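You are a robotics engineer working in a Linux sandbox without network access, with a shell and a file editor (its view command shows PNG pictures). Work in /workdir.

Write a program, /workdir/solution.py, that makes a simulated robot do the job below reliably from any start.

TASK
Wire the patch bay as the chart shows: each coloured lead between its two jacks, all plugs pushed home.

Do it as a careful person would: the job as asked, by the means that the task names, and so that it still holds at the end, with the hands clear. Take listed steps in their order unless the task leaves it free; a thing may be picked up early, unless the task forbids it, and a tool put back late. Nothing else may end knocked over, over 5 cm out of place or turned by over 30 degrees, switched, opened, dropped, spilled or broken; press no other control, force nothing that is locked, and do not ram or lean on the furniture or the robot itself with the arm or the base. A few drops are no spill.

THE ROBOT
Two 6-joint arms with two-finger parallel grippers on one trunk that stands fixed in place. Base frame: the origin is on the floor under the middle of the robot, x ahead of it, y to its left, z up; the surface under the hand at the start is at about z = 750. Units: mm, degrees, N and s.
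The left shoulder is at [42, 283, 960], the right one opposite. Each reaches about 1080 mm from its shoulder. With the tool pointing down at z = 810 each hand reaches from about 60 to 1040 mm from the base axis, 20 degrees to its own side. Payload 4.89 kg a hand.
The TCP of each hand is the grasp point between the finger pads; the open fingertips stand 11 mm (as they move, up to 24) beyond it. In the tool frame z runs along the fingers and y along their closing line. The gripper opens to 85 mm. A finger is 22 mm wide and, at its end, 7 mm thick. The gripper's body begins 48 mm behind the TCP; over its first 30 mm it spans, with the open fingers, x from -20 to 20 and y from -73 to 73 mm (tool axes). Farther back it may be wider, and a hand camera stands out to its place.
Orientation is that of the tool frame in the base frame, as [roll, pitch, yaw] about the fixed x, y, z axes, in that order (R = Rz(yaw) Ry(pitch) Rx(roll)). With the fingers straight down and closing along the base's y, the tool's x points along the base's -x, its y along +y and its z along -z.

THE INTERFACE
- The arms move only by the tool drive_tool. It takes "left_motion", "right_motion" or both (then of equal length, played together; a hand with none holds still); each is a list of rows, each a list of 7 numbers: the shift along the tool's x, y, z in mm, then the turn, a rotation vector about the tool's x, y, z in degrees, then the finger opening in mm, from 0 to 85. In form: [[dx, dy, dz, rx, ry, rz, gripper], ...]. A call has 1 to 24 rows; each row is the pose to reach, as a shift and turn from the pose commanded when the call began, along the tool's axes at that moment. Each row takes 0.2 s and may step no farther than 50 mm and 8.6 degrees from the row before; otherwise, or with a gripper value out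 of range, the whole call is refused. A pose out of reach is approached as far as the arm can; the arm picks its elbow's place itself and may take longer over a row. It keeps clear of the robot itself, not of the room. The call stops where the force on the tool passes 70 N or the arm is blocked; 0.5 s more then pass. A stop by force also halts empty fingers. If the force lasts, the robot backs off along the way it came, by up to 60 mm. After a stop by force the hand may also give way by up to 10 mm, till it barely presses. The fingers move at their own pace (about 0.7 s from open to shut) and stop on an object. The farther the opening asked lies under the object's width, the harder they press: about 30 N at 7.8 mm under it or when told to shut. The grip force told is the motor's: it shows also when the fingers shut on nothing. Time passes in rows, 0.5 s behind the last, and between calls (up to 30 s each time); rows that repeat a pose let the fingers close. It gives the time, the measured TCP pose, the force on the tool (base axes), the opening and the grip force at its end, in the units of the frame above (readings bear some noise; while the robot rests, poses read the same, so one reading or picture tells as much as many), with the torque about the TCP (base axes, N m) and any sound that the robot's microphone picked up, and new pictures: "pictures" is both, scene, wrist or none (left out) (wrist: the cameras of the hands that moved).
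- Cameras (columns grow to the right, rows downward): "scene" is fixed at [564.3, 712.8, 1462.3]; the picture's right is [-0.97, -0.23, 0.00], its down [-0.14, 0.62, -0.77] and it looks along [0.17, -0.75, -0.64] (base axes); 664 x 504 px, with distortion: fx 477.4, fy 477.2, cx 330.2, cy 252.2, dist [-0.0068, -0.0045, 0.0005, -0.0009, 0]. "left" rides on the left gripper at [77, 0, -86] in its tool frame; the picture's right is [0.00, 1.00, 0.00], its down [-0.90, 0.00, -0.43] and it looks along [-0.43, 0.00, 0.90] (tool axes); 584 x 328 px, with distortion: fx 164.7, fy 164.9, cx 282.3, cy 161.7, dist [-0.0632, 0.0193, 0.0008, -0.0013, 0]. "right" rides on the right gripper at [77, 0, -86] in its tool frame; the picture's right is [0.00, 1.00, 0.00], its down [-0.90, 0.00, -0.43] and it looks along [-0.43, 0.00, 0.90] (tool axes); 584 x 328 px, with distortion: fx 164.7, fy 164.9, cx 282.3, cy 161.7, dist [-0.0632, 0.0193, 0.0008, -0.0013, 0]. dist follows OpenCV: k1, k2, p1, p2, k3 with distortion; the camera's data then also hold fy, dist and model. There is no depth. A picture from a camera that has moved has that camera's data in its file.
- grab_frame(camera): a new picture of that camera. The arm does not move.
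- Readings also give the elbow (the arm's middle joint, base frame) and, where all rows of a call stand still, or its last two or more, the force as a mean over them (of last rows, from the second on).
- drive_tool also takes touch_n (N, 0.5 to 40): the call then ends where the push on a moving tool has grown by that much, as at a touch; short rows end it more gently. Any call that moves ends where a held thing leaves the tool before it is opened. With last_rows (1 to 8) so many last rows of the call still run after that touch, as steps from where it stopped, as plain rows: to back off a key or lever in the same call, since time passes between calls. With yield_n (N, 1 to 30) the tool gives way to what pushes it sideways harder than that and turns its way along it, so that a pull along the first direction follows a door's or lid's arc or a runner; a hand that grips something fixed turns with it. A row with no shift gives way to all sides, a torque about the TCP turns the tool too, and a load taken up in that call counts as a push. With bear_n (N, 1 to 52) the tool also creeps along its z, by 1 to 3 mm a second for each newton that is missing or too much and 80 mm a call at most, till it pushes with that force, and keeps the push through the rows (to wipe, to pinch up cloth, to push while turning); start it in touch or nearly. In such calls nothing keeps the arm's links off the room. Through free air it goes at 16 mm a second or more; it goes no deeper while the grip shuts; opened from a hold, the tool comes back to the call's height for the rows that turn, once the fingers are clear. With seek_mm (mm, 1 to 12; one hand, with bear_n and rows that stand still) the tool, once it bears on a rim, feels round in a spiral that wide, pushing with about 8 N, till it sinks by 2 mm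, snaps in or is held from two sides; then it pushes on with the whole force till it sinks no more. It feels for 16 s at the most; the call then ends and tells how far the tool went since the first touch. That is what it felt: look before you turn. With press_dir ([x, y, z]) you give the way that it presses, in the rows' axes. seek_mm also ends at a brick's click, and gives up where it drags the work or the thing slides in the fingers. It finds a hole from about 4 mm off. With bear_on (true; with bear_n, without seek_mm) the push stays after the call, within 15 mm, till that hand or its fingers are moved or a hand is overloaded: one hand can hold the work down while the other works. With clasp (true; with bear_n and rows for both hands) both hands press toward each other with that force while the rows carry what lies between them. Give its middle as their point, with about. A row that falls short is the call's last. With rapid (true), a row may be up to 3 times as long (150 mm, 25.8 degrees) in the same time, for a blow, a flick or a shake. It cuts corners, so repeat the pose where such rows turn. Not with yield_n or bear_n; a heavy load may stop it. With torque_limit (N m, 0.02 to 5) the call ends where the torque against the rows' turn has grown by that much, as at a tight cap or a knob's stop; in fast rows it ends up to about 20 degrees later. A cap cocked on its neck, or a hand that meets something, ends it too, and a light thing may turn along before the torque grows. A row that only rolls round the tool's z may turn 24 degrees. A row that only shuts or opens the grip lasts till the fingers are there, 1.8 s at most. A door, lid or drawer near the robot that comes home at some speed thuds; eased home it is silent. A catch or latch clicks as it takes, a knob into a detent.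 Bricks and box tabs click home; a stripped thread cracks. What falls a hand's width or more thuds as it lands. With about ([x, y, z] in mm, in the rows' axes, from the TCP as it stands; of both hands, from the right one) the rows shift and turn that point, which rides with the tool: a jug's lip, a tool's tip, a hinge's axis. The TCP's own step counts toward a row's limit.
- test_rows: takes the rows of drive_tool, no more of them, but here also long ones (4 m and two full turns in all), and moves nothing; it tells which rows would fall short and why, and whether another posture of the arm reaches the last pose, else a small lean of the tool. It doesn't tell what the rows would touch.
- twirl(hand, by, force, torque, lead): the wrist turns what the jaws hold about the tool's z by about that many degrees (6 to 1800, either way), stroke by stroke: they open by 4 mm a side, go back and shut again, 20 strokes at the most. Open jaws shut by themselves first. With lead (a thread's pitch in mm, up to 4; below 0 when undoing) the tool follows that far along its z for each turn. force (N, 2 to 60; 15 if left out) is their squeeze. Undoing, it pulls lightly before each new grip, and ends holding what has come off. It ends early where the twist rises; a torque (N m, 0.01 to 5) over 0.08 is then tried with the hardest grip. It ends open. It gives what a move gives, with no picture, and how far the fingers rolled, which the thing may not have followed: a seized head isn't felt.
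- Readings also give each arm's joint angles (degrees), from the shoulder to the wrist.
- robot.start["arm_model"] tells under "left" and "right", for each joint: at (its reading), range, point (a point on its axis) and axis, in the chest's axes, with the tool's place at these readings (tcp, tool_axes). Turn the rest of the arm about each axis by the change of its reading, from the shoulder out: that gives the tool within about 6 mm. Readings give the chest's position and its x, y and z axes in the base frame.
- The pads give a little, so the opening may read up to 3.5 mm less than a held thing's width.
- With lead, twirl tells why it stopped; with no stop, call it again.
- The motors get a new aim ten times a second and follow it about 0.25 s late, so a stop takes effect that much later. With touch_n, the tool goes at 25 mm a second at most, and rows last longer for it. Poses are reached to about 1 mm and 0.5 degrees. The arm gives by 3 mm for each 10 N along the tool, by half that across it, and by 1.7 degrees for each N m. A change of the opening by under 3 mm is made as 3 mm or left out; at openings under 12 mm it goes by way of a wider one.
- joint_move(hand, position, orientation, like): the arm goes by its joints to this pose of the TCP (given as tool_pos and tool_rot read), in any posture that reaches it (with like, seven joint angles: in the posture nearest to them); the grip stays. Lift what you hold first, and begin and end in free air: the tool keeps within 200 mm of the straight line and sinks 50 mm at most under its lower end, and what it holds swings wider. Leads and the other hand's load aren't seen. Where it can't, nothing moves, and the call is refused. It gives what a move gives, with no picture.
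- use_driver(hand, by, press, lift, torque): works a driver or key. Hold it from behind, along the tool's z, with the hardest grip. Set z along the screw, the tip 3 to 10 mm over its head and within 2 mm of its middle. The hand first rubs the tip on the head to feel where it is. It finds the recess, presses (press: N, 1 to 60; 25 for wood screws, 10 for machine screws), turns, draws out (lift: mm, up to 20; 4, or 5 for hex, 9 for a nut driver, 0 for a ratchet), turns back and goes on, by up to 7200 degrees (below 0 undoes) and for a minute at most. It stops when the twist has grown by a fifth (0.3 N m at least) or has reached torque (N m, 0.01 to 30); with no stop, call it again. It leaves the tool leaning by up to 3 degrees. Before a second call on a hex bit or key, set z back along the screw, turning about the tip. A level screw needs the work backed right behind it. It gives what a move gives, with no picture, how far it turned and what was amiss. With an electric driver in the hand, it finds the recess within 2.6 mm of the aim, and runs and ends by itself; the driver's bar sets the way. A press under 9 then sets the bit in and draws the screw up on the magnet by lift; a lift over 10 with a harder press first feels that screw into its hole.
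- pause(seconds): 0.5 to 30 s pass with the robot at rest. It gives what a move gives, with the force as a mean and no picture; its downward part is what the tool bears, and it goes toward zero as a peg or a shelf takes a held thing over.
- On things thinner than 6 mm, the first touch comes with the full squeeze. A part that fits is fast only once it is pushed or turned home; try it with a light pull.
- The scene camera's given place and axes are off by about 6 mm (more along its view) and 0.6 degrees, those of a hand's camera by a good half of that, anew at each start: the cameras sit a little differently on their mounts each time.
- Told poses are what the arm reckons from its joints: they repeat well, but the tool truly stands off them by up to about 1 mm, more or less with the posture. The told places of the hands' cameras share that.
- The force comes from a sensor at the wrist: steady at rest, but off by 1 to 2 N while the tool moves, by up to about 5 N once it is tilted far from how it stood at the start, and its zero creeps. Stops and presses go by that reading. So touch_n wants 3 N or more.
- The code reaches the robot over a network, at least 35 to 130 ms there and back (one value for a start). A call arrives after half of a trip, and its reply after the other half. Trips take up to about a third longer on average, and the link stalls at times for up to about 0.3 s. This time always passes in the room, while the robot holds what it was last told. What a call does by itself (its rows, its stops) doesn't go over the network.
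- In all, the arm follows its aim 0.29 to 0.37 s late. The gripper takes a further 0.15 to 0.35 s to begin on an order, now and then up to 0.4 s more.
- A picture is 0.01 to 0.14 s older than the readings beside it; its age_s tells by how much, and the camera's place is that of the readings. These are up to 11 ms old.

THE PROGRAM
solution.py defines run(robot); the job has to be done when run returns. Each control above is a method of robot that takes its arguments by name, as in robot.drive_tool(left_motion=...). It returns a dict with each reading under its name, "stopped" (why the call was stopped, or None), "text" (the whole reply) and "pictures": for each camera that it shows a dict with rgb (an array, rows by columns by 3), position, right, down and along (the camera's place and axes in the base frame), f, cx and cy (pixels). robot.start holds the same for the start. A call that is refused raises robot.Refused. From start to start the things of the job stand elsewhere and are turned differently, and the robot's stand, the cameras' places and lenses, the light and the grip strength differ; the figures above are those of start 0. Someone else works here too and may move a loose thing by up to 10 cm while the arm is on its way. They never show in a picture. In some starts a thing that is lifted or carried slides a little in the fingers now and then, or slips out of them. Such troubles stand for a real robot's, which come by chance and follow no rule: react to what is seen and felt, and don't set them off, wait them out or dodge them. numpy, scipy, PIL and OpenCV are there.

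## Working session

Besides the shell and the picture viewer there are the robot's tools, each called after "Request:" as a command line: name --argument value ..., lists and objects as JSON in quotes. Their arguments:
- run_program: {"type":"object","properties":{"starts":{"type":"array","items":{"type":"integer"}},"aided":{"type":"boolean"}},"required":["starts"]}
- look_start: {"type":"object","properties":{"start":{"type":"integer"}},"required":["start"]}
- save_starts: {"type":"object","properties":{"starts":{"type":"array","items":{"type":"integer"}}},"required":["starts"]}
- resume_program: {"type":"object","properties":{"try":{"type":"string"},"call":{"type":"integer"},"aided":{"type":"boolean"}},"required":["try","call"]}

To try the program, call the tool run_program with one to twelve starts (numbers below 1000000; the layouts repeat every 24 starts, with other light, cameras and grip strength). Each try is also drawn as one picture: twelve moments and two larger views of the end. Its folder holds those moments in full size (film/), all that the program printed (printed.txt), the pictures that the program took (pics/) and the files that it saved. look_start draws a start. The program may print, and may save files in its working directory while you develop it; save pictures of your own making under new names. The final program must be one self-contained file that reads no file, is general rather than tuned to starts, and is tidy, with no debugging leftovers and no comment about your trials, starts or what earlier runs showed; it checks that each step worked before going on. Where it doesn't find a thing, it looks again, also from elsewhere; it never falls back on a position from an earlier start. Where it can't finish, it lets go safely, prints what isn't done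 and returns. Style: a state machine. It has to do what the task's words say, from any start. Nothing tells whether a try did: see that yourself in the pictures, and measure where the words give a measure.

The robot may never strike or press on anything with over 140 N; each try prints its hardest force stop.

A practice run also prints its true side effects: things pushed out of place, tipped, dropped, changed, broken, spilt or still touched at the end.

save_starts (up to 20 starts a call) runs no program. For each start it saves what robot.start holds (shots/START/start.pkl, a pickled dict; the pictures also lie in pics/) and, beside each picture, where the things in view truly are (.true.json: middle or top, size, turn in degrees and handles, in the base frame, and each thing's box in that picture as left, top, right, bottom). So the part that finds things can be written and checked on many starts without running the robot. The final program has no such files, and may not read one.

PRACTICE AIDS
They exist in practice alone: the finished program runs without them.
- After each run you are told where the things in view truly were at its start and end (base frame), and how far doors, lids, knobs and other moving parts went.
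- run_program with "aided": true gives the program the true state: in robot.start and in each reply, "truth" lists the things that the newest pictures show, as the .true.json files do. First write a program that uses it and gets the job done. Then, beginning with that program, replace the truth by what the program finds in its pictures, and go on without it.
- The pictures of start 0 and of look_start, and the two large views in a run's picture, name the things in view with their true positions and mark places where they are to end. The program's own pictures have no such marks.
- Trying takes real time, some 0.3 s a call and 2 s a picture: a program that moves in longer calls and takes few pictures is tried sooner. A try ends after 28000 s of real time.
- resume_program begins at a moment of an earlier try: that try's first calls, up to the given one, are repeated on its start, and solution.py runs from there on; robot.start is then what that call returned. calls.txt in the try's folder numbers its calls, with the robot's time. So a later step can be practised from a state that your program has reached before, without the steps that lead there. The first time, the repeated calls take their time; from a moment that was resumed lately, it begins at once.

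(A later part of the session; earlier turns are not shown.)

Request:
run_program --starts '[45,41,39,35,50,52,55,48,49,51,53,54]' --aided true

```text
start 45: the program ran to its end; ended at 2844 s after 1295 calls; force stops 0; side effects: none; picture: runs/021_start45/film.png
truly, at the start (base frame, mm): red lead middle [674.0, 272.0, 762.0]; red plug middle [630.0, 354.0, 757.0], turned -163.0 degrees; red plug middle [668.0, 366.0, 757.0], turned -163.0 degrees; blue lead middle [852.0, -458.0, 762.0]; blue plug middle [942.0, -433.0, 757.0], turned 94.0 degrees; blue plug middle [945.0, -473.0, 757.0], turned 94.0 degrees; yellow lead middle [726.0, -403.0, 762.0]; yellow plug middle [817.0, -386.0, 757.0], turned 90.0 degrees; yellow plug middle [817.0, -426.0, 757.0], turned 90.0 degrees; green lead middle [882.0, 352.0, 762.0]; green plug middle [790.0, 335.0, 757.0], turned -91.0 degrees; green plug middle [790.0, 375.0, 757.0], turned -91.0 degrees; white lead middle [896.0, 212.0, 762.0]; white plug middle [809.0, 178.0, 757.0], turned -80.0 degrees; white plug middle [802.0, 217.0, 757.0], turned -80.0 degrees; purple lead middle [687.0, -356.0, 762.0]
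truly, at the end (base frame, mm): red lead middle [812.0, 83.0, 900.0]; red plug middle [843.0, 101.0, 809.0], turned 78.0 degrees; red plug middle [783.0, 55.0, 809.0], turned 171.0 degrees; blue lead middle [819.0, 67.0, 896.0]; blue plug middle [847.0, 61.0, 809.0], turned 70.0 degrees; blue plug middle [780.0, 95.0, 809.0], turned 50.0 degrees; yellow lead middle [821.0, 4.0, 900.0]; yellow plug middle [851.0, 21.0, 809.0], turned 94.0 degrees; yellow plug middle [791.0, -25.0, 809.0], turned 25.0 degrees; green lead middle [833.0, -65.0, 898.0]; green plug middle [854.0, -19.0, 809.0], turned 61.0 degrees; green plug middle [798.0, -104.0, 809.0], turned 33.0 degrees; white lead middle [824.0, -64.0, 901.0]; white plug middle [858.0, -59.0, 809.0], turned 61.0 degrees; white plug middle [794.0, -64.0, 809.0], turned 24.0 degrees; purple lead middle [835.0, -162.0, 901.0]

start 41: the program ran to its end; ended at 3321 s after 1499 calls; force stops 0; side effects: none; picture: runs/021_start41/film.png
truly, at the start (base frame, mm): red lead middle [631.0, 42.0, 762.0]; red plug middle [621.0, 134.0, 757.0], turned 174.0 degrees; red plug middle [660.0, 131.0, 757.0], turned 174.0 degrees; blue lead middle [733.0, -641.0, 762.0]; blue plug middle [802.0, -579.0, 757.0], turned 120.0 degrees; blue plug middle [823.0, -613.0, 757.0], turned 120.0 degrees; yellow lead middle [807.0, -496.0, 762.0]; yellow plug middle [899.0, -487.0, 757.0], turned 84.0 degrees; yellow plug middle [896.0, -527.0, 757.0], turned 85.0 degrees; green lead middle [882.0, 252.0, 762.0]; green plug middle [790.0, 235.0, 757.0], turned -91.0 degrees; green plug middle [790.0, 275.0, 757.0], turned -91.0 degrees; white lead middle [866.0, 116.0, 758.0]; white plug middle [775.0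, 143.0, 757.0], turned -122.0 degrees; white plug middle [794.0, 178.0, 757.0], turned -119.0 degrees; purple lead middle [792.0, -433.0, 762.0]
truly, at the end (base frame, mm): red lead middle [882.0, 24.0, 900.0]; red plug middle [919.0, 35.0, 809.0], turned 63.0 degrees; red plug middle [846.0, 14.0, 809.0], turned -7.0 degrees; blue lead middle [835.0, -30.0, 846.0]; blue plug middle [908.0, -4.0, 809.0], turned 39.0 degrees; blue plug middle [805.0, -26.0, 810.0], turned 8.0 degrees; yellow lead middle [875.0, -23.0, 900.0]; yellow plug middle [897.0, -42.0, 809.0], turned 32.0 degrees; yellow plug middle [805.0, -12.0, 820.0], turned 27.0 degrees; green lead middle [849.0, -114.0, 899.0]; green plug middle [885.0, -81.0, 809.0], turned 37.0 degrees; green plug middle [802.0, -140.0, 809.0], turned 50.0 degrees; white lead middle [842.0, -109.0, 901.0]; white plug middle [874.0, -119.0, 809.0], turned 34.0 degrees; white plug middle [813.0, -101.0, 809.0], turned 25.0 degrees; purple lead middle [815.0, -205.0, 900.0]

start 39: the program ran to its end; ended at 2760 s after 1284 calls; force stops 0; side effects: none; picture: runs/021_start39/film.png
truly, at the start (base frame, mm): red lead middle [691.0, 167.0, 754.0]; red plug middle [683.0, 260.0, 757.0], turned 172.0 degrees; red plug middle [723.0, 256.0, 757.0], turned 174.0 degrees; blue lead middle [696.0, -539.0, 761.0]; blue plug middle [786.0, -517.0, 757.0], turned 97.0 degrees; blue plug middle [789.0, -557.0, 757.0], turned 93.0 degrees; yellow lead middle [796.0, -515.0, 757.0]; yellow plug middle [876.0, -465.0, 757.0], turned 109.0 degrees; yellow plug middle [890.0, -502.0, 757.0], turned 110.0 degrees; green lead middle [882.0, 302.0, 762.0]; green plug middle [790.0, 285.0, 757.0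], turned -91.0 degrees; green plug middle [790.0, 325.0, 757.0], turned -91.0 degrees; white lead middle [827.0, 105.0, 758.0]; white plug middle [739.0, 139.0, 757.0], turned -130.0 degrees; white plug middle [761.0, 173.0, 757.0], turned -123.0 degrees; purple lead middle [622.0, -376.0, 762.0]
truly, at the end (base frame, mm): red lead middle [838.0, 17.0, 900.0]; red plug middle [869.0, 29.0, 809.0], turned 86.0 degrees; red plug middle [802.0, -5.0, 809.0], turned 83.0 degrees; blue lead middle [835.0, 5.0, 899.0]; blue plug middle [866.0, -11.0, 809.0], turned 52.0 degrees; blue plug middle [805.0, 35.0, 809.0], turned 42.0 degrees; yellow lead middle [825.0, -48.0, 894.0]; yellow plug middle [862.0, -51.0, 809.0], turned 45.0 degrees; yellow plug middle [795.0, -85.0, 809.0], turned -13.0 degrees; green lead middle [829.0, -132.0, 898.0]; green plug middle [859.0, -91.0, 809.0], turned 47.0 degrees; green plug middle [788.0, -164.0, 809.0], turned 45.0 degrees; white lead middle [822.0, -127.0, 901.0]; white plug middle [855.0, -130.0, 809.0], turned 61.0 degrees; white plug middle [792.0, -125.0, 809.0], turned 43.0 degrees; purple lead middle [818.0, -235.0, 900.0]

start 35: the program ran to its end; ended at 2811 s after 1258 calls; force stops 0; side effects: red patch a is still touched; blue patch lead is still touched; picture: runs/021_start35/film.png
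truly, at the start (base frame, mm): red lead middle [699.0, 181.0, 762.0]; red plug middle [698.0, 274.0, 757.0], turned 168.0 degrees; red plug middle [737.0, 266.0, 757.0], turned 169.0 degrees; blue lead middle [673.0, -566.0, 762.0]; blue plug middle [755.0, -521.0, 757.0], turned 106.0 degrees; blue plug middle [767.0, -559.0, 757.0], turned 107.0 degrees; yellow lead middle [872.0, -494.0, 762.0]; yellow plug middle [963.0, -473.0, 757.0], turned 91.0 degrees; yellow plug middle [964.0, -513.0, 757.0], turned 91.0 degrees; green lead middle [932.0, 302.0, 762.0]; green plug middle [840.0, 285.0, 757.0], turned -91.0 degrees; green plug middle [840.0, 325.0, 757.0], turned -91.0 degrees; white lead middle [982.0, 212.0, 762.0]; white plug middle [889.0, 198.0, 757.0], turned -93.0 degrees; white plug middle [891.0, 238.0, 757.0], turned -93.0 degrees; purple lead middle [799.0, -348.0, 762.0]
truly, at the end (base frame, mm): red lead middle [869.0, 22.0, 847.0]; red plug middle [860.0, 54.0, 817.0], turned 139.0 degrees; red plug middle [838.0, 103.0, 811.0], turned -162.0 degrees; blue lead middle [815.0, 31.0, 871.0]; blue plug middle [873.0, 16.0, 809.0], turned 71.0 degrees; blue plug middle [800.0, 33.0, 809.0], turned 86.0 degrees; yellow lead middle [864.0, -53.0, 900.0]; yellow plug middle [886.0, -22.0, 809.0], turned 65.0 degrees; yellow plug middle [838.0, -80.0, 809.0], turned 41.0 degrees; green lead middle [889.0, -110.0, 898.0]; green plug middle [899.0, -60.0, 809.0], turned 75.0 degrees; green plug middle [864.0, -156.0, 809.0], turned 67.0 degrees; white lead middle [881.0, -113.0, 900.0]; white plug middle [911.0, -98.0, 809.0], turned 74.0 degrees; white plug middle [851.0, -118.0, 809.0], turned 64.0 degrees; purple lead middle [910.0, -202.0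, 901.0]

start 50: the program ran to its end; ended at 3324 s after 1562 calls; force stops 0; side effects: none; picture: runs/021_start50/film.png
truly, at the start (base frame, mm): red lead middle [660.0, 152.0, 762.0]; red plug middle [641.0, 243.0, 757.0], turned 180.0 degrees; red plug middle [681.0, 244.0, 757.0], turned 180.0 degrees; blue lead middle [836.0, -457.0, 762.0]; blue plug middle [928.0, -450.0, 757.0], turned 82.0 degrees; blue plug middle [923.0, -490.0, 757.0], turned 82.0 degrees; yellow lead middle [834.0, -360.0, 755.0]; yellow plug middle [928.0, -365.0, 757.0], turned 73.0 degrees; yellow plug middle [919.0, -405.0, 757.0], turned 74.0 degrees; green lead middle [805.0, 350.0, 760.0]; green plug middle [713.0, 370.0, 757.0], turned -114.0 degrees; green plug middle [731.0, 411.0, 759.0], turned -126.0 degrees; white lead middle [943.0, 185.0, 762.0]; white plug middle [851.0, 203.0, 757.0], turned -112.0 degrees; white plug middle [865.0, 240.0, 757.0], turned -112.0 degrees; purple lead middle [724.0, -364.0, 762.0]
truly, at the end (base frame, mm): red lead middle [836.0, 63.0, 899.0]; red plug middle [866.0, 83.0, 809.0], turned 77.0 degrees; red plug middle [810.0, 32.0, 809.0], turned -159.0 degrees; blue lead middle [844.0, 49.0, 896.0]; blue plug middle [873.0, 44.0, 809.0], turned 77.0 degrees; blue plug middle [803.0, 71.0, 809.0], turned 60.0 degrees; yellow lead middle [850.0, -11.0, 898.0]; yellow plug middle [880.0, 4.0, 809.0], turned 82.0 degrees; yellow plug middle [824.0, -46.0, 809.0], turned -6.0 degrees; green lead middle [843.0, -61.0, 883.0]; green plug middle [888.0, -35.0, 809.0], turned 69.0 degrees; green plug middle [839.0, -125.0, 809.0], turned 6.0 degrees; white lead middle [867.0, -86.0, 900.0]; white plug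 middle [895.0, -74.0, 809.0], turned 73.0 degrees; white plug middle [832.0, -86.0, 809.0], turned 80.0 degrees; purple lead middle [886.0, -183.0, 900.0]

start 52: the program ran to its end; ended at 2593 s after 1223 calls; force stops 0; side effects: none; picture: runs/021_start52/film.png
truly, at the start (base frame, mm): red lead middle [630.0, 243.0, 762.0]; red plug middle [663.0, 330.0, 757.0], turned 148.0 degrees; red plug middle [697.0, 309.0, 757.0], turned 148.0 degrees; blue lead middle [695.0, -524.0, 762.0]; blue plug middle [788.0, -519.0, 757.0], turned 81.0 degrees; blue plug middle [783.0, -558.0, 757.0], turned 81.0 degrees; yellow lead middle [859.0, -411.0, 762.0]; yellow plug middle [952.0, -414.0, 757.0], turned 77.0 degrees; yellow plug middle [943.0, -453.0, 757.0], turned 77.0 degrees; green lead middle [882.0, 301.0, 761.0]; green plug middle [790.0, 285.0, 757.0], turned -91.0 degrees; green plug middle [790.0, 325.0, 757.0], turned -91.0 degrees; white lead middle [831.0, 229.0, 761.0]; white plug middle [750.0, 183.0, 757.0], turned -71.0 degrees; white plug middle [736.0, 221.0, 757.0], turned -71.0 degrees; purple lead middle [617.0, -357.0, 762.0]
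truly, at the end (base frame, mm): red lead middle [826.0, 62.0, 900.0]; red plug middle [794.0, 38.0, 809.0], turned -25.0 degrees; red plug middle [851.0, 88.0, 809.0], turned -114.0 degrees; blue lead middle [820.0, 59.0, 898.0]; blue plug middle [858.0, 49.0, 809.0], turned 79.0 degrees; blue plug middle [788.0, 77.0, 809.0], turned 70.0 degrees; yellow lead middle [836.0, -14.0, 900.0]; yellow plug middle [864.0, 9.0, 809.0], turned 77.0 degrees; yellow plug middle [808.0, -41.0, 809.0], turned 12.0 degrees; green lead middle [856.0, -80.0, 898.0]; green plug middle [871.0, -31.0, 809.0], turned 65.0 degrees; green plug middle [821.0, -120.0, 809.0], turned 73.0 degrees; white lead middle [847.0, -81.0, 900.0]; white plug middle [877.0, -70.0, 809.0], turned 67.0 degrees; white plug middle [815.0, -80.0, 809.0], turned 55.0 degrees; purple lead middle [870.0, -181.0, 899.0]

start 55: the program ran to its end; ended at 2968 s after 1299 calls; force stops 0; side effects: none; picture: runs/021_start55/film.png
truly, at the start (base frame, mm): red lead middle [750.0, 134.0, 762.0]; red plug middle [713.0, 219.0, 757.0], turned -168.0 degrees; red plug middle [752.0, 228.0, 757.0], turned -167.0 degrees; blue lead middle [910.0, -480.0, 755.0]; blue plug middle [986.0, -425.0, 757.0], turned 112.0 degrees; blue plug middle [1004.0, -462.0, 757.0], turned 113.0 degrees; yellow lead middle [828.0, -504.0, 760.0]; yellow plug middle [915.0, -537.0, 757.0], turned 62.0 degrees; yellow plug middle [885.0, -583.0, 759.0], turned 37.0 degrees; green lead middle [938.0, 305.0, 763.0]; green plug middle [843.0, 286.0, 757.0], turned -91.0 degrees; green plug middle [855.0, 357.0, 757.0], turned -106.0 degrees; white lead middle [911.0, 194.0, 762.0]; white plug middle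 [819.0, 182.0, 757.0], turned -94.0 degrees; white plug middle [821.0, 222.0, 757.0], turned -93.0 degrees; purple lead middle [679.0, -302.0, 762.0]
truly, at the end (base frame, mm): red lead middle [871.0, 76.0, 910.0]; red plug middle [883.0, 69.0, 809.0], turned 93.0 degrees; red plug middle [844.0, 61.0, 836.0], turned 81.0 degrees; blue lead middle [860.0, 41.0, 911.0]; blue plug middle [892.0, 30.0, 809.0], turned 99.0 degrees; blue plug middle [832.0, 32.0, 836.0], turned 88.0 degrees; yellow lead middle [878.0, 17.0, 903.0]; yellow plug middle [900.0, -9.0, 809.0], turned 62.0 degrees; yellow plug middle [840.0, -1.0, 828.0], turned 34.0 degrees; green lead middle [894.0, -34.0, 909.0]; green plug middle [908.0, -48.0, 809.0], turned 69.0 degrees; green plug middle [865.0, -42.0, 835.0], turned 66.0 degrees; white lead middle [904.0, -77.0, 910.0]; white plug middle [916.0, -87.0, 809.0], turned 72.0 degrees; white plug middle [874.0, -83.0, 836.0], turned 69.0 degrees; purple lead middle [914.0, -155.0, 902.0]

start 48: the program ran to its end; ended at 2496 s after 1175 calls; force stops 0; side effects: none; picture: runs/021_start48/film.png
truly, at the start (base frame, mm): red lead middle [697.0, 156.0, 762.0]; red plug middle [645.0, 232.0, 757.0], turned -157.0 degrees; red plug middle [681.0, 249.0, 757.0], turned -156.0 degrees; blue lead middle [847.0, -541.0, 756.0]; blue plug middle [940.0, -553.0, 757.0], turned 68.0 degrees; blue plug middle [927.0, -591.0, 757.0], turned 71.0 degrees; yellow lead middle [735.0, -526.0, 762.0]; yellow plug middle [820.0, -491.0, 757.0], turned 102.0 degrees; yellow plug middle [830.0, -523.0, 760.0], turned 96.0 degrees; green lead middle [882.0, 252.0, 762.0]; green plug middle [790.0, 235.0, 757.0],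 turned -91.0 degrees; green plug middle [790.0, 275.0, 757.0], turned -91.0 degrees; white lead middle [865.0, 190.0, 762.0]; white plug middle [785.0, 143.0, 757.0], turned -71.0 degrees; white plug middle [771.0, 180.0, 757.0], turned -71.0 degrees; purple lead middle [631.0, -415.0, 762.0]
truly, at the end (base frame, mm): red lead middle [889.0, 17.0, 899.0]; red plug middle [923.0, 26.0, 809.0], turned 64.0 degrees; red plug middle [851.0, 2.0, 809.0], turned 156.0 degrees; blue lead middle [885.0, 1.0, 895.0]; blue plug middle [913.0, -13.0, 809.0], turned 86.0 degrees; blue plug middle [861.0, 40.0, 809.0], turned 139.0 degrees; yellow lead middle [870.0, -68.0, 900.0]; yellow plug middle [904.0, -52.0, 809.0], turned 56.0 degrees; yellow plug middle [832.0, -76.0, 809.0], turned 43.0 degrees; green lead middle [860.0, -128.0, 898.0]; green plug middle [895.0, -91.0, 809.0], turned 58.0 degrees; green plug middle [814.0, -154.0, 809.0], turned 28.0 degrees; white lead middle [851.0, -126.0, 900.0]; white plug middle [885.0, -130.0, 809.0], turned 43.0 degrees; white plug middle [823.0, -115.0, 809.0], turned 23.0 degrees; purple lead middle [830.0, -221.0, 900.0]

start 49: the program ran to its end; ended at 2191 s after 1047 calls; force stops 0; side effects: none; picture: runs/021_start49/film.png
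truly, at the start (base frame, mm): red lead middle [651.0, 119.0, 762.0]; red plug middle [690.0, 203.0, 757.0], turned 144.0 degrees; red plug middle [722.0, 180.0, 757.0], turned 144.0 degrees; blue lead middle [916.0, -446.0, 754.0]; blue plug middle [1007.0, -470.0, 757.0], turned 59.0 degrees; blue plug middle [989.0, -506.0, 757.0], turned 64.0 degrees; yellow lead middle [807.0, -459.0, 762.0]; yellow plug middle [897.0, -435.0, 757.0], turned 117.0 degrees; yellow plug middle [900.0, -475.0, 757.0], turned 85.0 degrees; green lead middle [919.0, 322.0, 762.0]; green plug middle [837.0, 286.0, 757.0], turned -77.0 degrees; green plug middle [828.0, 298.0, 757.0], turned -63.0 degrees; white lead middle [895.0, 188.0, 762.0]; white plug middle [803.0, 191.0, 757.0], turned -103.0 degrees; white plug middle [811.0, 230.0, 757.0], turned -103.0 degrees; purple lead middle [671.0, -344.0, 762.0]
truly, at the end (base frame, mm): red lead middle [900.0, 31.0, 898.0]; red plug middle [926.0, 50.0, 809.0], turned 64.0 degrees; red plug middle [858.0, 19.0, 809.0], turned 154.0 degrees; blue lead middle [894.0, 40.0, 900.0]; blue plug middle [921.0, 11.0, 809.0], turned 86.0 degrees; blue plug middle [863.0, 58.0, 809.0], turned 82.0 degrees; yellow lead middle [882.0, -45.0, 900.0]; yellow plug middle [916.0, -29.0, 809.0], turned 55.0 degrees; yellow plug middle [848.0, -60.0, 809.0], turned 1.0 degrees; green lead middle [875.0, -105.0, 899.0]; green plug middle [911.0, -69.0, 809.0], turned 62.0 degrees; green plug middle [837.0, -140.0, 809.0], turned 61.0 degrees; white lead middle [878.0, -115.0, 899.0]; white plug middle [906.0, -109.0, 809.0], turned 59.0 degrees; white plug middle [843.0, -100.0, 809.0], turned 57.0 degrees; purple lead middle [864.0, -209.0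, 900.0]

start 51: the program ran to its end; ended at 2306 s after 1561 calls; force stops 0; side effects: none; picture: runs/021_start51/film.png
truly, at the start (base frame, mm): red lead middle [279.0, 574.0, 762.0]; red plug middle [228.0, 651.0, 757.0], turned -158.0 degrees; red plug middle [265.0, 666.0, 757.0], turned -157.0 degrees; blue lead middle [921.0, 194.0, 762.0]; blue plug middle [945.0, 284.0, 757.0], turned 153.0 degrees; blue plug middle [981.0, 266.0, 757.0], turned 153.0 degrees; yellow lead middle [810.0, 245.0, 762.0]; yellow plug middle [863.0, 320.0, 757.0], turned 133.0 degrees; yellow plug middle [891.0, 292.0, 757.0], turned 133.0 degrees; green lead middle [375.0, 872.0, 762.0]; green plug middle [322.0, 796.0, 757.0], turned -46.0 degrees; green plug middle [294.0, 824.0, 757.0], turned -46.0 degrees; white lead middle [398.0, 815.0, 761.0]; white plug middle [377.0, 724.0, 757.0], turned -23.0 degrees; white plug middle [340.0, 739.0, 757.0], turned -23.0 degrees; purple lead middle [798.0, 309.0, 762.0]
truly, at the end (base frame, mm): red lead middle [246.0, 686.0, 760.0]; red plug middle [323.0, 630.0, 757.0], turned 42.0 degrees; red plug middle [283.0, 600.0, 757.0], turned 39.0 degrees; blue lead middle [455.0, 474.0, 756.0]; blue plug middle [555.0, 504.0, 757.0], turned 89.0 degrees; blue plug middle [528.0, 401.0, 761.0], turned 45.0 degrees; yellow lead middle [810.0, 244.0, 762.0]; yellow plug middle [864.0, 320.0, 757.0], turned 133.0 degrees; yellow plug middle [890.0, 292.0, 757.0], turned 135.0 degrees; green lead middle [375.0, 872.0, 762.0]; green plug middle [322.0, 796.0, 757.0], turned -46.0 degrees; green plug middle [294.0, 824.0, 757.0], turned -46.0 degrees; white lead middle [398.0, 815.0, 761.0]; white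 plug middle [377.0, 724.0, 757.0], turned -23.0 degrees; white plug middle [340.0, 739.0, 757.0], turned -23.0 degrees; purple lead middle [798.0, 309.0, 762.0]

start 53: the program ran to its end; ended at 2060 s after 881 calls; force stops 0; side effects: none; picture: runs/021_start53/film.png
truly, at the start (base frame, mm): red lead middle [782.0, 111.0, 762.0]; red plug middle [726.0, 184.0, 757.0], turned -154.0 degrees; red plug middle [761.0, 202.0, 757.0], turned -154.0 degrees; blue lead middle [846.0, -563.0, 762.0]; blue plug middle [926.0, -514.0, 757.0], turned 109.0 degrees; blue plug middle [940.0, -552.0, 757.0], turned 109.0 degrees; yellow lead middle [694.0, -426.0, 762.0]; yellow plug middle [786.0, -433.0, 757.0], turned 74.0 degrees; yellow plug middle [776.0, -471.0, 757.0], turned 74.0 degrees; green lead middle [932.0, 302.0, 762.0]; green plug middle [840.0, 285.0, 757.0], turned -91.0 degrees; green plug middle [840.0, 325.0, 757.0], turned -91.0 degrees; white lead middle [940.0, 183.0, 762.0]; white plug middle [864.0, 130.0, 757.0], turned -66.0 degrees; white plug middle [847.0, 166.0, 757.0], turned -66.0 degrees; purple lead middle [874.0, -388.0, 762.0]
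truly, at the end (base frame, mm): red lead middle [864.0, 58.0, 908.0]; red plug middle [875.0, 41.0, 809.0], turned 78.0 degrees; red plug middle [838.0, 46.0, 834.0], turned 64.0 degrees; blue lead middle [872.0, 17.0, 910.0]; blue plug middle [887.0, 3.0, 809.0], turned 65.0 degrees; blue plug middle [839.0, 13.0, 836.0], turned 62.0 degrees; yellow lead middle [885.0, -27.0, 911.0]; yellow plug middle [898.0, -36.0, 809.0], turned 75.0 degrees; yellow plug middle [855.0, -33.0, 836.0], turned 74.0 degrees; green lead middle [897.0, -62.0, 910.0]; green plug middle [909.0, -74.0, 809.0], turned 75.0 degrees; green plug middle [866.0, -71.0, 835.0], turned 64.0 degrees; white lead middle [906.0, -97.0, 907.0]; white plug middle [920.0, -113.0, 809.0], turned 76.0 degrees; white plug middle [876.0, -117.0, 833.0], turned 62.0 degrees; purple lead middle [909.0, -164.0, 921.0]

start 54: the program ran to its end; ended at 3426 s after 1518 calls; force stops 0; side effects: none; picture: runs/021_start54/film.png
truly, at the start (base frame, mm): red lead middle [681.0, 189.0, 762.0]; red plug middle [665.0, 281.0, 757.0], turned 178.0 degrees; red plug middle [705.0, 280.0, 757.0], turned 178.0 degrees; blue lead middle [841.0, -404.0, 755.0]; blue plug middle [930.0, -372.0, 757.0], turned 96.0 degrees; blue plug middle [936.0, -411.0, 757.0], turned 97.0 degrees; yellow lead middle [783.0, -453.0, 761.0]; yellow plug middle [874.0, -473.0, 757.0], turned 66.0 degrees; yellow plug middle [849.0, -523.0, 757.0], turned 57.0 degrees; green lead middle [882.0, 352.0, 762.0]; green plug middle [790.0, 335.0, 757.0], turned -91.0 degrees; green plug middle [790.0, 375.0, 757.0], turned -91.0 degrees; white lead middle [899.0, 266.0, 762.0]; white plug middle [809.0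, 243.0, 757.0], turned -87.0 degrees; white plug middle [806.0, 283.0, 757.0], turned -87.0 degrees; purple lead middle [748.0, -340.0, 762.0]
truly, at the end (base frame, mm): red lead middle [818.0, 128.0, 911.0]; red plug middle [832.0, 120.0, 809.0], turned 79.0 degrees; red plug middle [795.0, 124.0, 836.0], turned 69.0 degrees; blue lead middle [805.0, 104.0, 899.0]; blue plug middle [839.0, 81.0, 809.0], turned 82.0 degrees; blue plug middle [769.0, 108.0, 809.0], turned 74.0 degrees; yellow lead middle [838.0, 77.0, 888.0]; yellow plug middle [847.0, 42.0, 809.0], turned 48.0 degrees; yellow plug middle [773.0, 43.0, 822.0], turned 18.0 degrees; green lead middle [838.0, -45.0, 898.0]; green plug middle [854.0, 2.0, 809.0], turned 76.0 degrees; green plug middle [806.0, -88.0, 809.0], turned 114.0 degrees; white lead middle [868.0, 66.0, 863.0]; white plug middle [883.0, 91.0, 781.0], turned 43.0 degrees; white plug middle [830.0, 4.0, 812.0], turned 7.0 degrees; purple lead middle [846.0, -138.0, 900.0]
```

```bash
cd /workdir; tmp/sb 021 | cut -c1-420; grep -c "tare" runs/021_start*/log.txt | tr '\n' ' '
```

```text
021_start35 snaps 14 2811.2 s END real 3224
    bring_first purple: tug stopped in row 24 (r [-0.6 -0.4  0.2] [ 0.1  p115
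    bring_first purple: tug stopped in row 17 (r [-0.6  0.4 -0.6] [ 0.   p115
    take_second red: fingers stopped at 0 mm p190,199
    take_second red: loose plug cannot be brought to its jack p208,212
    unplug red: sound ['heard: pop'] p214
    choose_lead blue: tug stopped in row 6 (le [-0.5  0.6  0.6] [-0.   p233
    choose_lead blue: tug stopped in row 6 (le [-0.7 -0.5 -2.4] [ 0.7  p233
    choose_lead blue: a cord holds hand back p233
    unplug red: sound ['heard: pop'] p239
    seat_plug red: plug did not snap home p242
    recover red: tug stopped in row 4 (le [ 2.8 -1.3  0.5] [ 3.5  p242
    recover red: tug stopped in row 3 (le [ 0.7 -1.1  0.1] [-0.   p242
    recover red: a cord holds hand back p242
    recover red: tug stopped in row 3 (le [-0.7 -0.5 -0.2] [ 0.6  p242
    recover red: tug stopped in row 3 (le [-0.2 -1.4  0.4] [-1.5  p242
    recover red: a cord holds hand back p242
    recover red: tug stopped in row 3 (le [-3.3  1.8  3.2] [-3.3  p242
    recover red: a cord holds hand back p242
    recover red: ABORT p242
021_start39 snaps 16 2759.7 s END real 3024
    unplug yellow: sound ['heard: pop'] p66,76
021_start41 snaps 15 3319.3 s END real 3799
    bring_first red: tug stopped in row 24 (r [ 0.4 -0.3 -0.4] [-0.4  p20
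    bring_first red: tug stopped in row 17 (r [ 0.4  0.4 -0.7] [ 0.9  p20
    bring_first blue: tug stopped in row 24 (r [-0.1  0.2 -0.2] [ 0.5  p38
    unplug blue: sound ['heard: pop'] p48
    bring_first yellow: tug stopped in row 24 (r [ 0.3  0.2 -0.2] [ 0.   p67
    bring_first yellow: tug stopped in row 12 (r [ 0.4 -0.1 -0.1] [ 0.1  p67
    bring_first yellow: tug stopped in row 13 (r [ 0.5 -0.5  0.2] [-0.2  p67
    unplug yellow: sound ['heard: pop'] p77,95
    bring_first green: tug stopped in row 21 (r [-0.3  0.8 -0.3] [-0.5  p118
    bring_first white: tug stopped in row 24 (r [-1.   0.8 -0.2] [-0.7  p140
    bring_first orange: tug stopped in row 24 (r [-0.7  1.  -0.7] [-0.8  p183
    choose_lead orange: tug stopped in row 19 (r [-1.   0.4  0. ] [-0.9  p187
    take_second green: tug stopped in row 18 (r [-0.2  1.1  0. ] [ 0.   p230
    take_second green: tug stopped in row 7 (ri [-0.5  0.8 -0.1] [-0.3  p230
    take_second green: tug stopped in row 6 (ri [ 0.   0.3 -0.3] [-0.2  p230
    seat_plug green: plug did not snap home p231
    recover green: tug stopped in row 3 (ri [ 0.2 -1.7  3.4] [-0.   p231
    recover green: tug stopped in row 4 (ri [-1.7 -0.5  4.1] [-3.2  p231
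    recover green: a cord holds hand back p231
    choose_lead green: tug stopped in row 2 (ri [-0.5  0.2 -0.1] [-2.2  p231
    choose_lead green: a cord holds hand back p231
    take_second blue: loose plug cannot be brought to its jack p280,284
    unplug blue: seated plug cannot be taken hold of p285
    take_second blue: loose plug cannot be brought to its jack p290,294
    unplug blue: seated plug cannot be taken hold of p295
    recover blue: ABORT p295
021_start45 snaps 15 2844.3 s END real 3268
    move_lead yellow: fingers stopped at 0 mm p51
    bring_first purple: tug stopped in row 24 (r [-0.2  0.1 -0.3] [-0.   p120
    unplug orange: sound ['heard: pop'] p152
    take_second blue: tug stopped in row 16 (l [ 0.3 -0.1 -0.7] [ 0.3  p225
    take_second red: tug stopped in row 23 (l [ 0.2 -0.2 -0.5] [ 0.2  p232
021_start48 snaps 14 2496.1 s END real 2868
    take_second yellow: tug stopped in row 15 (l [ 0.1 -0.7 -0.3] [ 0.7  p201
021_start49 snaps 14 2191.2 s END real 2660
021_start50 snaps 17 3324.1 s END real 3716
    unplug blue: sound ['heard: pop'] p48
    unplug green: sound ['heard: pop'] p91
    bring_first orange: lead does not hang freely p155
    bring_first orange: tug stopped in row 23 (r [-0.  -0.6 -1.9] [ 0.1  p166
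    take_second orange: loose plug cannot be brought to its jack p189,193
    unplug orange: sound ['heard: pop'] p195
    take_second green: fingers stopped at 8 mm p233
    take_second green: tug stopped in row 22 (r [ 0.  -0.3  0. ] [ 0.1  p238
021_start51 snaps 0 2305.5 s END real 2905
    seat_plug red: plug does not find its jack p19,28,37,46,55,64,73,82
    take_first blue: arm fell short p93
    recover blue: ABORT p93
021_start52 snaps 14 2592.7 s END real 3044
    survey None: bay or chart could not be made out p12
    take_second orange: fingers stopped at 9 mm p161
021_start53 snaps 9 2059.3 s END real 2437
    clear_neighbour blue: lead cannot be taken hold of p32
    bring_first yellow: tug stopped in row 23 (r [ 0.4  0.1 -1. ] [-0.   p60
    bring_first purple: tug stopped in row 24 (r [ 0.6 -0.3  0.7] [ 0.3  p118
    unplug orange: sound ['heard: pop'] p147
    take_second purple: fingers stopped at 16 mm p167
    take_second purple: loose plug cannot be brought to its jack p182,186
    unplug purple: sound ['heard: pop'] p188
    unplug purple: tug stopped in row 11 (r [-0.7 -1.3 -3. ] [-0.2  p188
    unplug purple: a cord holds hand back p188
    recover purple: tug stopped in row 7 (ri [-0.3 -0.1 -2.9] [-0.   p188
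    recover purple: a cord holds hand back p188
    recover purple: tug stopped in row 7 (ri [-0.3 -1.3 -2.3] [ 0.1  p188
    recover purple: a cord holds hand back p188
    recover purple: tug stopped in row 6 (ri [-0.6 -0.3 -1.9] [ 0.5  p188
    recover purple: tug stopped in row 7 (ri [-0.1 -1.2 -3.5] [ 0.1  p188
    recover purple: a cord holds hand back p188
    find_lead purple: purple lead is not where it was p190
    recover purple: ABORT p190
021_start54 snaps 18 3423.2 s END real 3763
    unplug red: sound ['heard: pop'] p30
    unplug blue: sound ['heard: pop'] p63
    unplug yellow: sound ['heard: pop'] p91
    unplug green: sound ['heard: pop'] p120
    unplug white: sound ['heard: pop'] p148
    unplug purple: sound ['heard: pop'] p187
    unplug orange: sound ['heard: pop'] p219
    take_second white: loose plug was not found p282,289,296
    unplug white: sound ['heard: pop'] p298
    unplug white: tug stopped in row 10 (l [-1.3  0.1 -0.4] [-0.5  p298
    unplug white: tug stopped in row 7 (le [-1.5  0.2 -2.2] [-0.4  p298
    unplug white: a cord holds hand back p298
    recover white: tug stopped in row 7 (le [-1.3 -0.2 -0.6] [-0.8  p298
    recover white: tug stopped in row 7 (le [-1.9 -0.2 -2.3] [-0.9  p298
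    recover white: a cord holds hand back p298
    recover white: tug stopped in row 7 (le [-1.4 -0.1 -1.5] [-0.3  p298
    recover white: tug stopped in row 7 (le [-1.4 -0.  -1.8] [-0.2  p298
    recover white: a cord holds hand back p298
    recover white: tug stopped in row 7 (le [-2.  -0.  -2.5] [-0.4  p298
    recover white: a cord holds hand back p298
    clear_neighbour white: lead cannot be taken hold of p302
    take_second yellow: loose plug was not found p309
    recover yellow: ABORT p309
021_start55 snaps 16 2966.2 s END real 3162
    unplug red: sound ['heard: pop'] p30
    unplug blue: sound ['heard: pop'] p66
    bring_first yellow: tug stopped in row 19 (r [ 0.5  0.7 -0.9] [-0.1  p84
    unplug yellow: sound ['heard: pop'] p94,104
    bring_first green: tug stopped in row 20 (r [ 0.   0.3 -1.1] [ 1.1  p123
    unplug green: sound ['heard: pop'] p133
    unplug white: sound ['heard: pop'] p161
    unplug purple: sound ['heard: pop'] p184
    bring_first orange: tug stopped in row 24 (r [-0.1  0.   0.8] [-0.3  p202
    bring_first orange: a cord holds hand back p202
    bring_first orange: tug stopped in row 20 (r [ 0.7 -0.5  0.1] [ 0.7  p208
    choose_lead orange: tug stopped in row 16 (r [-0.6 -0.5  1. ] [ 0.1  p212
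    unplug orange: sound ['heard: pop'] p218
    take_second purple: stopped in row 3 (right hand): force on tool cha p242
    take_second purple: loose plug cannot be brought to its jack p246,250
    unplug purple: seated plug cannot be taken hold of p251
    take_second purple: loose plug cannot be brought to its jack p255,259
    unplug purple: seated plug cannot be taken hold of p260
    take_second purple: loose plug cannot be brought to its jack p264
    recover purple: ABORT p264
runs/021_start35/log.txt:3 runs/021_start39/log.txt:2 runs/021_start41/log.txt:4 runs/021_start45/log.txt:4 runs/021_start48/log.txt:2 runs/021_start49/log.txt:2 runs/021_start50/log.txt:13 runs/021_start51/log.txt:1 runs/021_start52/log.txt:1 runs/021_start53/log.txt:2 runs/021_start54/log.txt:0 runs/021_start55/log.txt:12 
```

```bash
cd /workdir && for d in runs/021_start*; do echo -n "${d##*start}: "; grep " placed " $d/log.txt | sed 's/.*placed //; s/\. / /g; s/  */ /g; s/\.\]/]/' | uniq | tr '\n' '|'; echo; done
```

```text
35: red [-15 -40 25] 1|blue [ -9 -123 -36] 3|yellow [-25 -41 26] 1|green [-21 -39 25] 2|white [-19 -39 24] 1|purple [-18 -39 24] 2|orange [-40 -18 27] 19|red [-68 -35 -36] 4|red [-57 51 -42] 4|red [-57 51 -42] 6|
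39: red [ -6 -45 28] 1|blue [-16 -46 25] 8|yellow [-37 -45 26] 27|yellow [-37 -45 26] 29|yellow [-44 -39 23] 28|yellow [-44 -39 23] 30|yellow [-42 -41 23] 24|green [-23 -38 25] 2|white [-19 -45 27] 1|purple [-24 -37 25] 2|orange [-37 -21 25] 11|
41: red [ -5 -42 26] 1|blue [ 26 -83 -1] 1000|blue [105 -62 21] 2|yellow [ 1 -49 24] 156|yellow [-11 -49 25] 190|yellow [-10 -50 25] 1000|yellow [-35 -38 21] 1000|green [-22 -41 26] 2|white [-34 -35 27] 10|purple [-12 -40 24] 1|orange [-14 -41 25] 1|
45: red [ -4 -40 24] 1|blue [-19 -46 23] 2|yellow [-24 -48 24] 2|green [-20 -40 26] 2|white [-21 -40 24] 1|purple [-19 -37 25] 1|orange [-42 -15 26] 44|orange [-44 -15 26] 118|orange [-24 -38 26] 2|
48: red [ -2 -40 24] 1|blue [ -0 -54 28] 3|yellow [-12 -47 26] 3|green [-12 -42 25] 2|white [-20 -42 25] 3|purple [-16 -39 24] 1|orange [-17 -41 25] 2|
49: red [ -7 -40 25] 1|blue [-10 -51 27] 2|yellow [-13 -41 25] 2|green [ -8 -40 25] 2|white [ -7 -45 25] 1|purple [-27 -34 25] 2|orange [-41 -36 27] 4|
50: red [-10 -42 26] 1|blue [-31 -37 25] 25|blue [-31 -37 25] 27|blue [-22 -43 23] 5|yellow [-22 -46 28] 1|green [-32 -49 7] 1000|green [ -12 -136 -42] 3|white [-13 -42 25] 1|purple [-28 -37 27] 2|orange [-50 -32 28] 77|orange [-51 -32 28] 33|orange [-47 -40 26] 3|
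51: 
52: red [-17 -41 28] 1|blue [-16 -46 23] 1|yellow [-15 -42 24] 1|green [-16 -40 24] 2|white [-14 -40 25] 1|purple [-13 -41 26] 1|orange [-30 -67 22] 1|
53: red [-19 -35 23] 2|blue [-26 -42 24] 2|yellow [-16 -40 25] 1|green [-18 -42 25] 2|white [-15 -41 24] 1|purple [-16 -39 23] 1|orange [-39 -22 26] 126|orange [-39 -22 26] 128|orange [-15 -44 25] 3|
54: red [ -8 -41 25] 1|red [ -8 -41 25] 3|red [-11 -41 25] 1|blue [-24 -56 24] 1|blue [-24 -56 24] 3|blue [-25 -59 25] 1|yellow [-24 -43 24] 2|yellow [-24 -43 24] 4|yellow [-35 -33 23] 8|green [-24 -37 26] 2|green [-24 -37 26] 4|green [-14 -43 25] 2|white [-14 -44 25] 1|white [-14 -44 25] 3|white [-14 -42 25] 1|purple [-23 -37 25] 2|purple [-23 -37 25] 4|purple [-13 -44 23] 1|orange [-30 -30 25] 30|orange [-29 -30 25] 29|orange [-12 -43 24] 3|
55: red [-11 -40 24] 1|red [-11 -40 24] 3|red [ -1 -41 25] 1|blue [-28 -51 28] 7|blue [-28 -51 28] 9|blue [-16 -60 26] 2|yellow [-34 -43 22] 26|yellow [-34 -43 22] 28|yellow [-45 -36 23] 1000|yellow [-36 -47 21] 25|green [-27 -35 24] 3|green [-27 -35 24] 5|green [-17 -40 24] 2|white [-15 -41 25] 1|white [-15 -41 25] 3|white [-16 -40 25] 1|purple [-21 -38 24] 1|purple [-21 -38 24] 3|purple [-10 -43 25] 1|orange [-23 -48 29] 4|orange [-26 -47 26] 3|
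```

```bash
cd /workdir && grep -v "seat \[\|route\|look_at" runs/021_start51/log.txt | cut -c1-200 | head -90
```

```text
[   0.0 c0 p0] STATE survey None
[  11.5 c5 p1]    fixtures: chart [717. 685. 750.] -36.8 0.706
[  11.5 c5 p1]    fixtures: bay [627. 552. 802.] -50.8 0.055 0.0
[  11.5 c6 p2]    fixtures: chart [717. 685. 750.] -36.8 0.706
[  11.5 c6 p2]    fixtures: bay [627. 552. 802.] -50.8 0.054 0.054
[  11.5 c6 p2] {'red': [(0, 0), (1, 1)], 'blue': [(0, 1), (1, 0)], 'yellow': [(0, 2), (1, 3)], 'green': [(0, 3), (1, 5)], 'white': [(0, 4), (1, 4)], 'purple': [(0, 6), (1, 7)], 'orange': [(0, 7), (1, 
[  11.5 c6 p2] STATE calibrate None
[  11.5 c7 p3]    fixtures: chart [717. 685. 750.] -36.8 0.706
[  11.5 c7 p3]    fixtures: bay [627. 552. 802.] -50.8 0.055 0.055
[  11.5 c7 p3]    not calibrated right no free way was found
[  11.5 c8 p4]    fixtures: chart [717. 685. 750.] -36.8 0.706
[  11.5 c8 p4]    fixtures: bay [627. 552. 802.] -50.8 0.055 0.055
[  25.1 c12 p5]     tare left [1.7 0.3 0.9] 3
[  41.7 c20 p9]    locate [17.  1.  0.] -0.5 6.0 0.065
[  41.7 c20 p9]    calibrate left 59 [644.9 552.7 802. ] -51.32 [-0.38  4.3   2.62 -0.36 -0.1  -0.05]
[  41.7 c20 p9]    calibrate left 68 [645.  552.7 802. ] -51.33 [-0.33  4.23  2.6  -0.38 -0.11 -0.04]
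[  41.7 c20 p9]    calibrate left 68 [645.  552.7 802. ] -51.33 [-0.33  4.23  2.6  -0.38 -0.11 -0.05]
[  58.0 c23 p10]    fixtures: chart [717. 685. 750.] -36.8 0.706
[  58.0 c23 p10]    fixtures: bay [627. 552. 802.] -50.8 0.055 0.004
[  63.1 c24 p10]    not calibrated right the arm fell short
[  66.6 c26 p11]    align [-1.  0.  0.] 0.077
[  66.6 c26 p11] STATE choose_lead None
[  66.6 c27 p12]    fixtures: chart [717. 685. 750.] -36.8 0.702
[  66.6 c27 p12]    fixtures: bay [627. 552. 802.] -50.8 0.055 0.055
[  66.6 c27 p12] STATE find_lead red
[  80.7 c33 p15] STATE plan_lead red
[  80.7 c33 p15]   direct 5.0 least 2.6 2 plugs ('left', 45.0, 2.4, 90, (2.540328152685548, 120.0))
[  80.7 c33 p15] STATE take_first red
[  85.5 c35 p16]    last look [0.  0.1 0. ] 0.1 1.04 1.0 | TRUE along 2.2 off [0.5 0.2 0. ] ang 0.5
[  92.3 c39 p16]    width 13.5 35.5 [-0.8  0.  -0.2] [1.5 0.3 0.9]
[  93.8 c40 p16] STATE bring_first red
[ 118.8 c44 p17]    in hand TRUE along 2.4 off [ 0.1 -0.4  0. ] ang 0.1
[ 118.8 c44 p17]    hanging [-45. -24. -56.] [0.2] 1.01 TRUE along 1.5 off [-1.  -3.5  0.2] ang 19.1
[ 118.8 c44 p17]    side 88 2.8 (0, 0) 171.0
[ 127.3 c48 p18] STATE seat_plug red
[ 128.2 c50 p19]    in hand TRUE along 1.9 off [ 0.5 -0.   0. ] ang 0.3
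[ 136.6 c57 p19]      peck 9.5 90 2.1
[ 144.3 c64 p19]      peck 0.0 60 0.1
[ 151.8 c71 p19]      peck 3.4 360 0.3
[ 158.6 c77 p19]      peck 3.4 180 0.2
[ 165.4 c83 p19]      peck 3.4 60 0.4
[ 172.9 c90 p19]      peck 3.4 240 0.1
[ 180.6 c97 p19]      peck 3.4 120 0.1
[ 189.2 c105 p19]      peck 3.4 300 0.1
[ 194.9 c110 p19]      peck 6.8 360 0.1
[ 203.7 c118 p19]      peck 6.8 180 0.2
[ 212.4 c126 p19]      peck 5.9 30 0.4
[ 219.4 c132 p19]      peck 5.9 210 0.2
[ 227.8 c140 p19]      peck 5.9 150 0.2
[ 235.5 c147 p19]      peck 5.9 330 0.2
[ 242.5 c153 p19]      peck 5.9 90 0.3
[ 248.3 c158 p19]      peck 5.9 270 0.4
[ 257.1 c166 p19]      peck 10.2 360 0.2
[ 266.0 c174 p19]      peck 10.2 180 0.2
[ 274.8 c182 p19]      peck 9.0 19 0.2
[ 283.6 c190 p19]      peck 9.0 199 0.1
[ 292.1 c198 p19]      peck 9.0 161 0.3
[ 299.8 c205 p19]      peck 9.0 341 0.2
[ 300.9 c206 p19] SETBACK the plug does not find its jack
[ 300.9 c206 p19] STATE recover red
[ 330.9 c215 p20] STATE choose_lead red
[ 336.4 c217 p21]    fixtures: chart [717. 685. 750.] -36.8 0.702
[ 336.4 c217 p21]    fixtures: bay [627. 552. 802.] -50.8 0.055 0.055
[ 336.4 c217 p21] STATE find_lead red
[ 350.6 c223 p24] STATE plan_lead red
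[ 350.6 c223 p24]   direct 3.1 least 2.6 2 plugs ('left', 35.0, 0.5, 90, (2.5723329453285153, 120.0))
[ 350.6 c223 p24] STATE take_first red
[ 356.0 c225 p25]    last look [ 0.1 -0.3  0. ] 0.2 1.02 1.0 | TRUE along 0.2 off [0.6 0.7 0. ] ang 1.3
[ 362.0 c228 p25]    width 14.0 36.0 [ 0.1 -0.  -0.4] [-1.   1.9  0.3]
[ 363.5 c229 p25] STATE bring_first red
[ 390.2 c235 p26]    in hand TRUE along 0.5 off [-0.1  0.3 -0. ] ang 1.2
[ 390.2 c235 p26]    hanging [-45. -24. -62.] [0.2] 1.05 TRUE along 6.5 off [ 0.7 -6.7  0. ] ang 19.0
[ 390.2 c235 p26]    side 88 2.5 (0, 0) 171.0
[ 398.8 c239 p27] STATE seat_plug red
[ 399.6 c241 p28]    in hand TRUE along 0.7 off [ 0.4  0.1 -0. ] ang 1.1
[ 409.0 c249 p28]      peck 9.5 90 0.2
[ 415.9 c255 p28]      peck 0.0 60 -0.1
[ 421.5 c260 p28]      peck 3.4 360 0.2
[ 427.3 c265 p28]      peck 3.4 180 0.1
[ 434.8 c272 p28]      peck 3.4 60 0.4
[ 440.5 c277 p28]      peck 3.4 240 0.3
[ 450.1 c286 p28]      peck 3.4 120 0.6
[ 458.7 c294 p28]      peck 3.4 300 0.2
[ 465.5 c300 p28]      peck 6.8 360 0.4
[ 473.3 c307 p28]      peck 6.8 180 0.1
[ 482.0 c315 p28]      peck 5.9 30 0.1
[ 489.8 c322 p28]      peck 5.9 210 0.4
[ 498.3 c330 p28]      peck 5.9 150 0.2
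[ 506.0 c337 p28]      peck 5.9 330 0.3
[ 513.0 c343 p28]      peck 5.9 90 0.3
```

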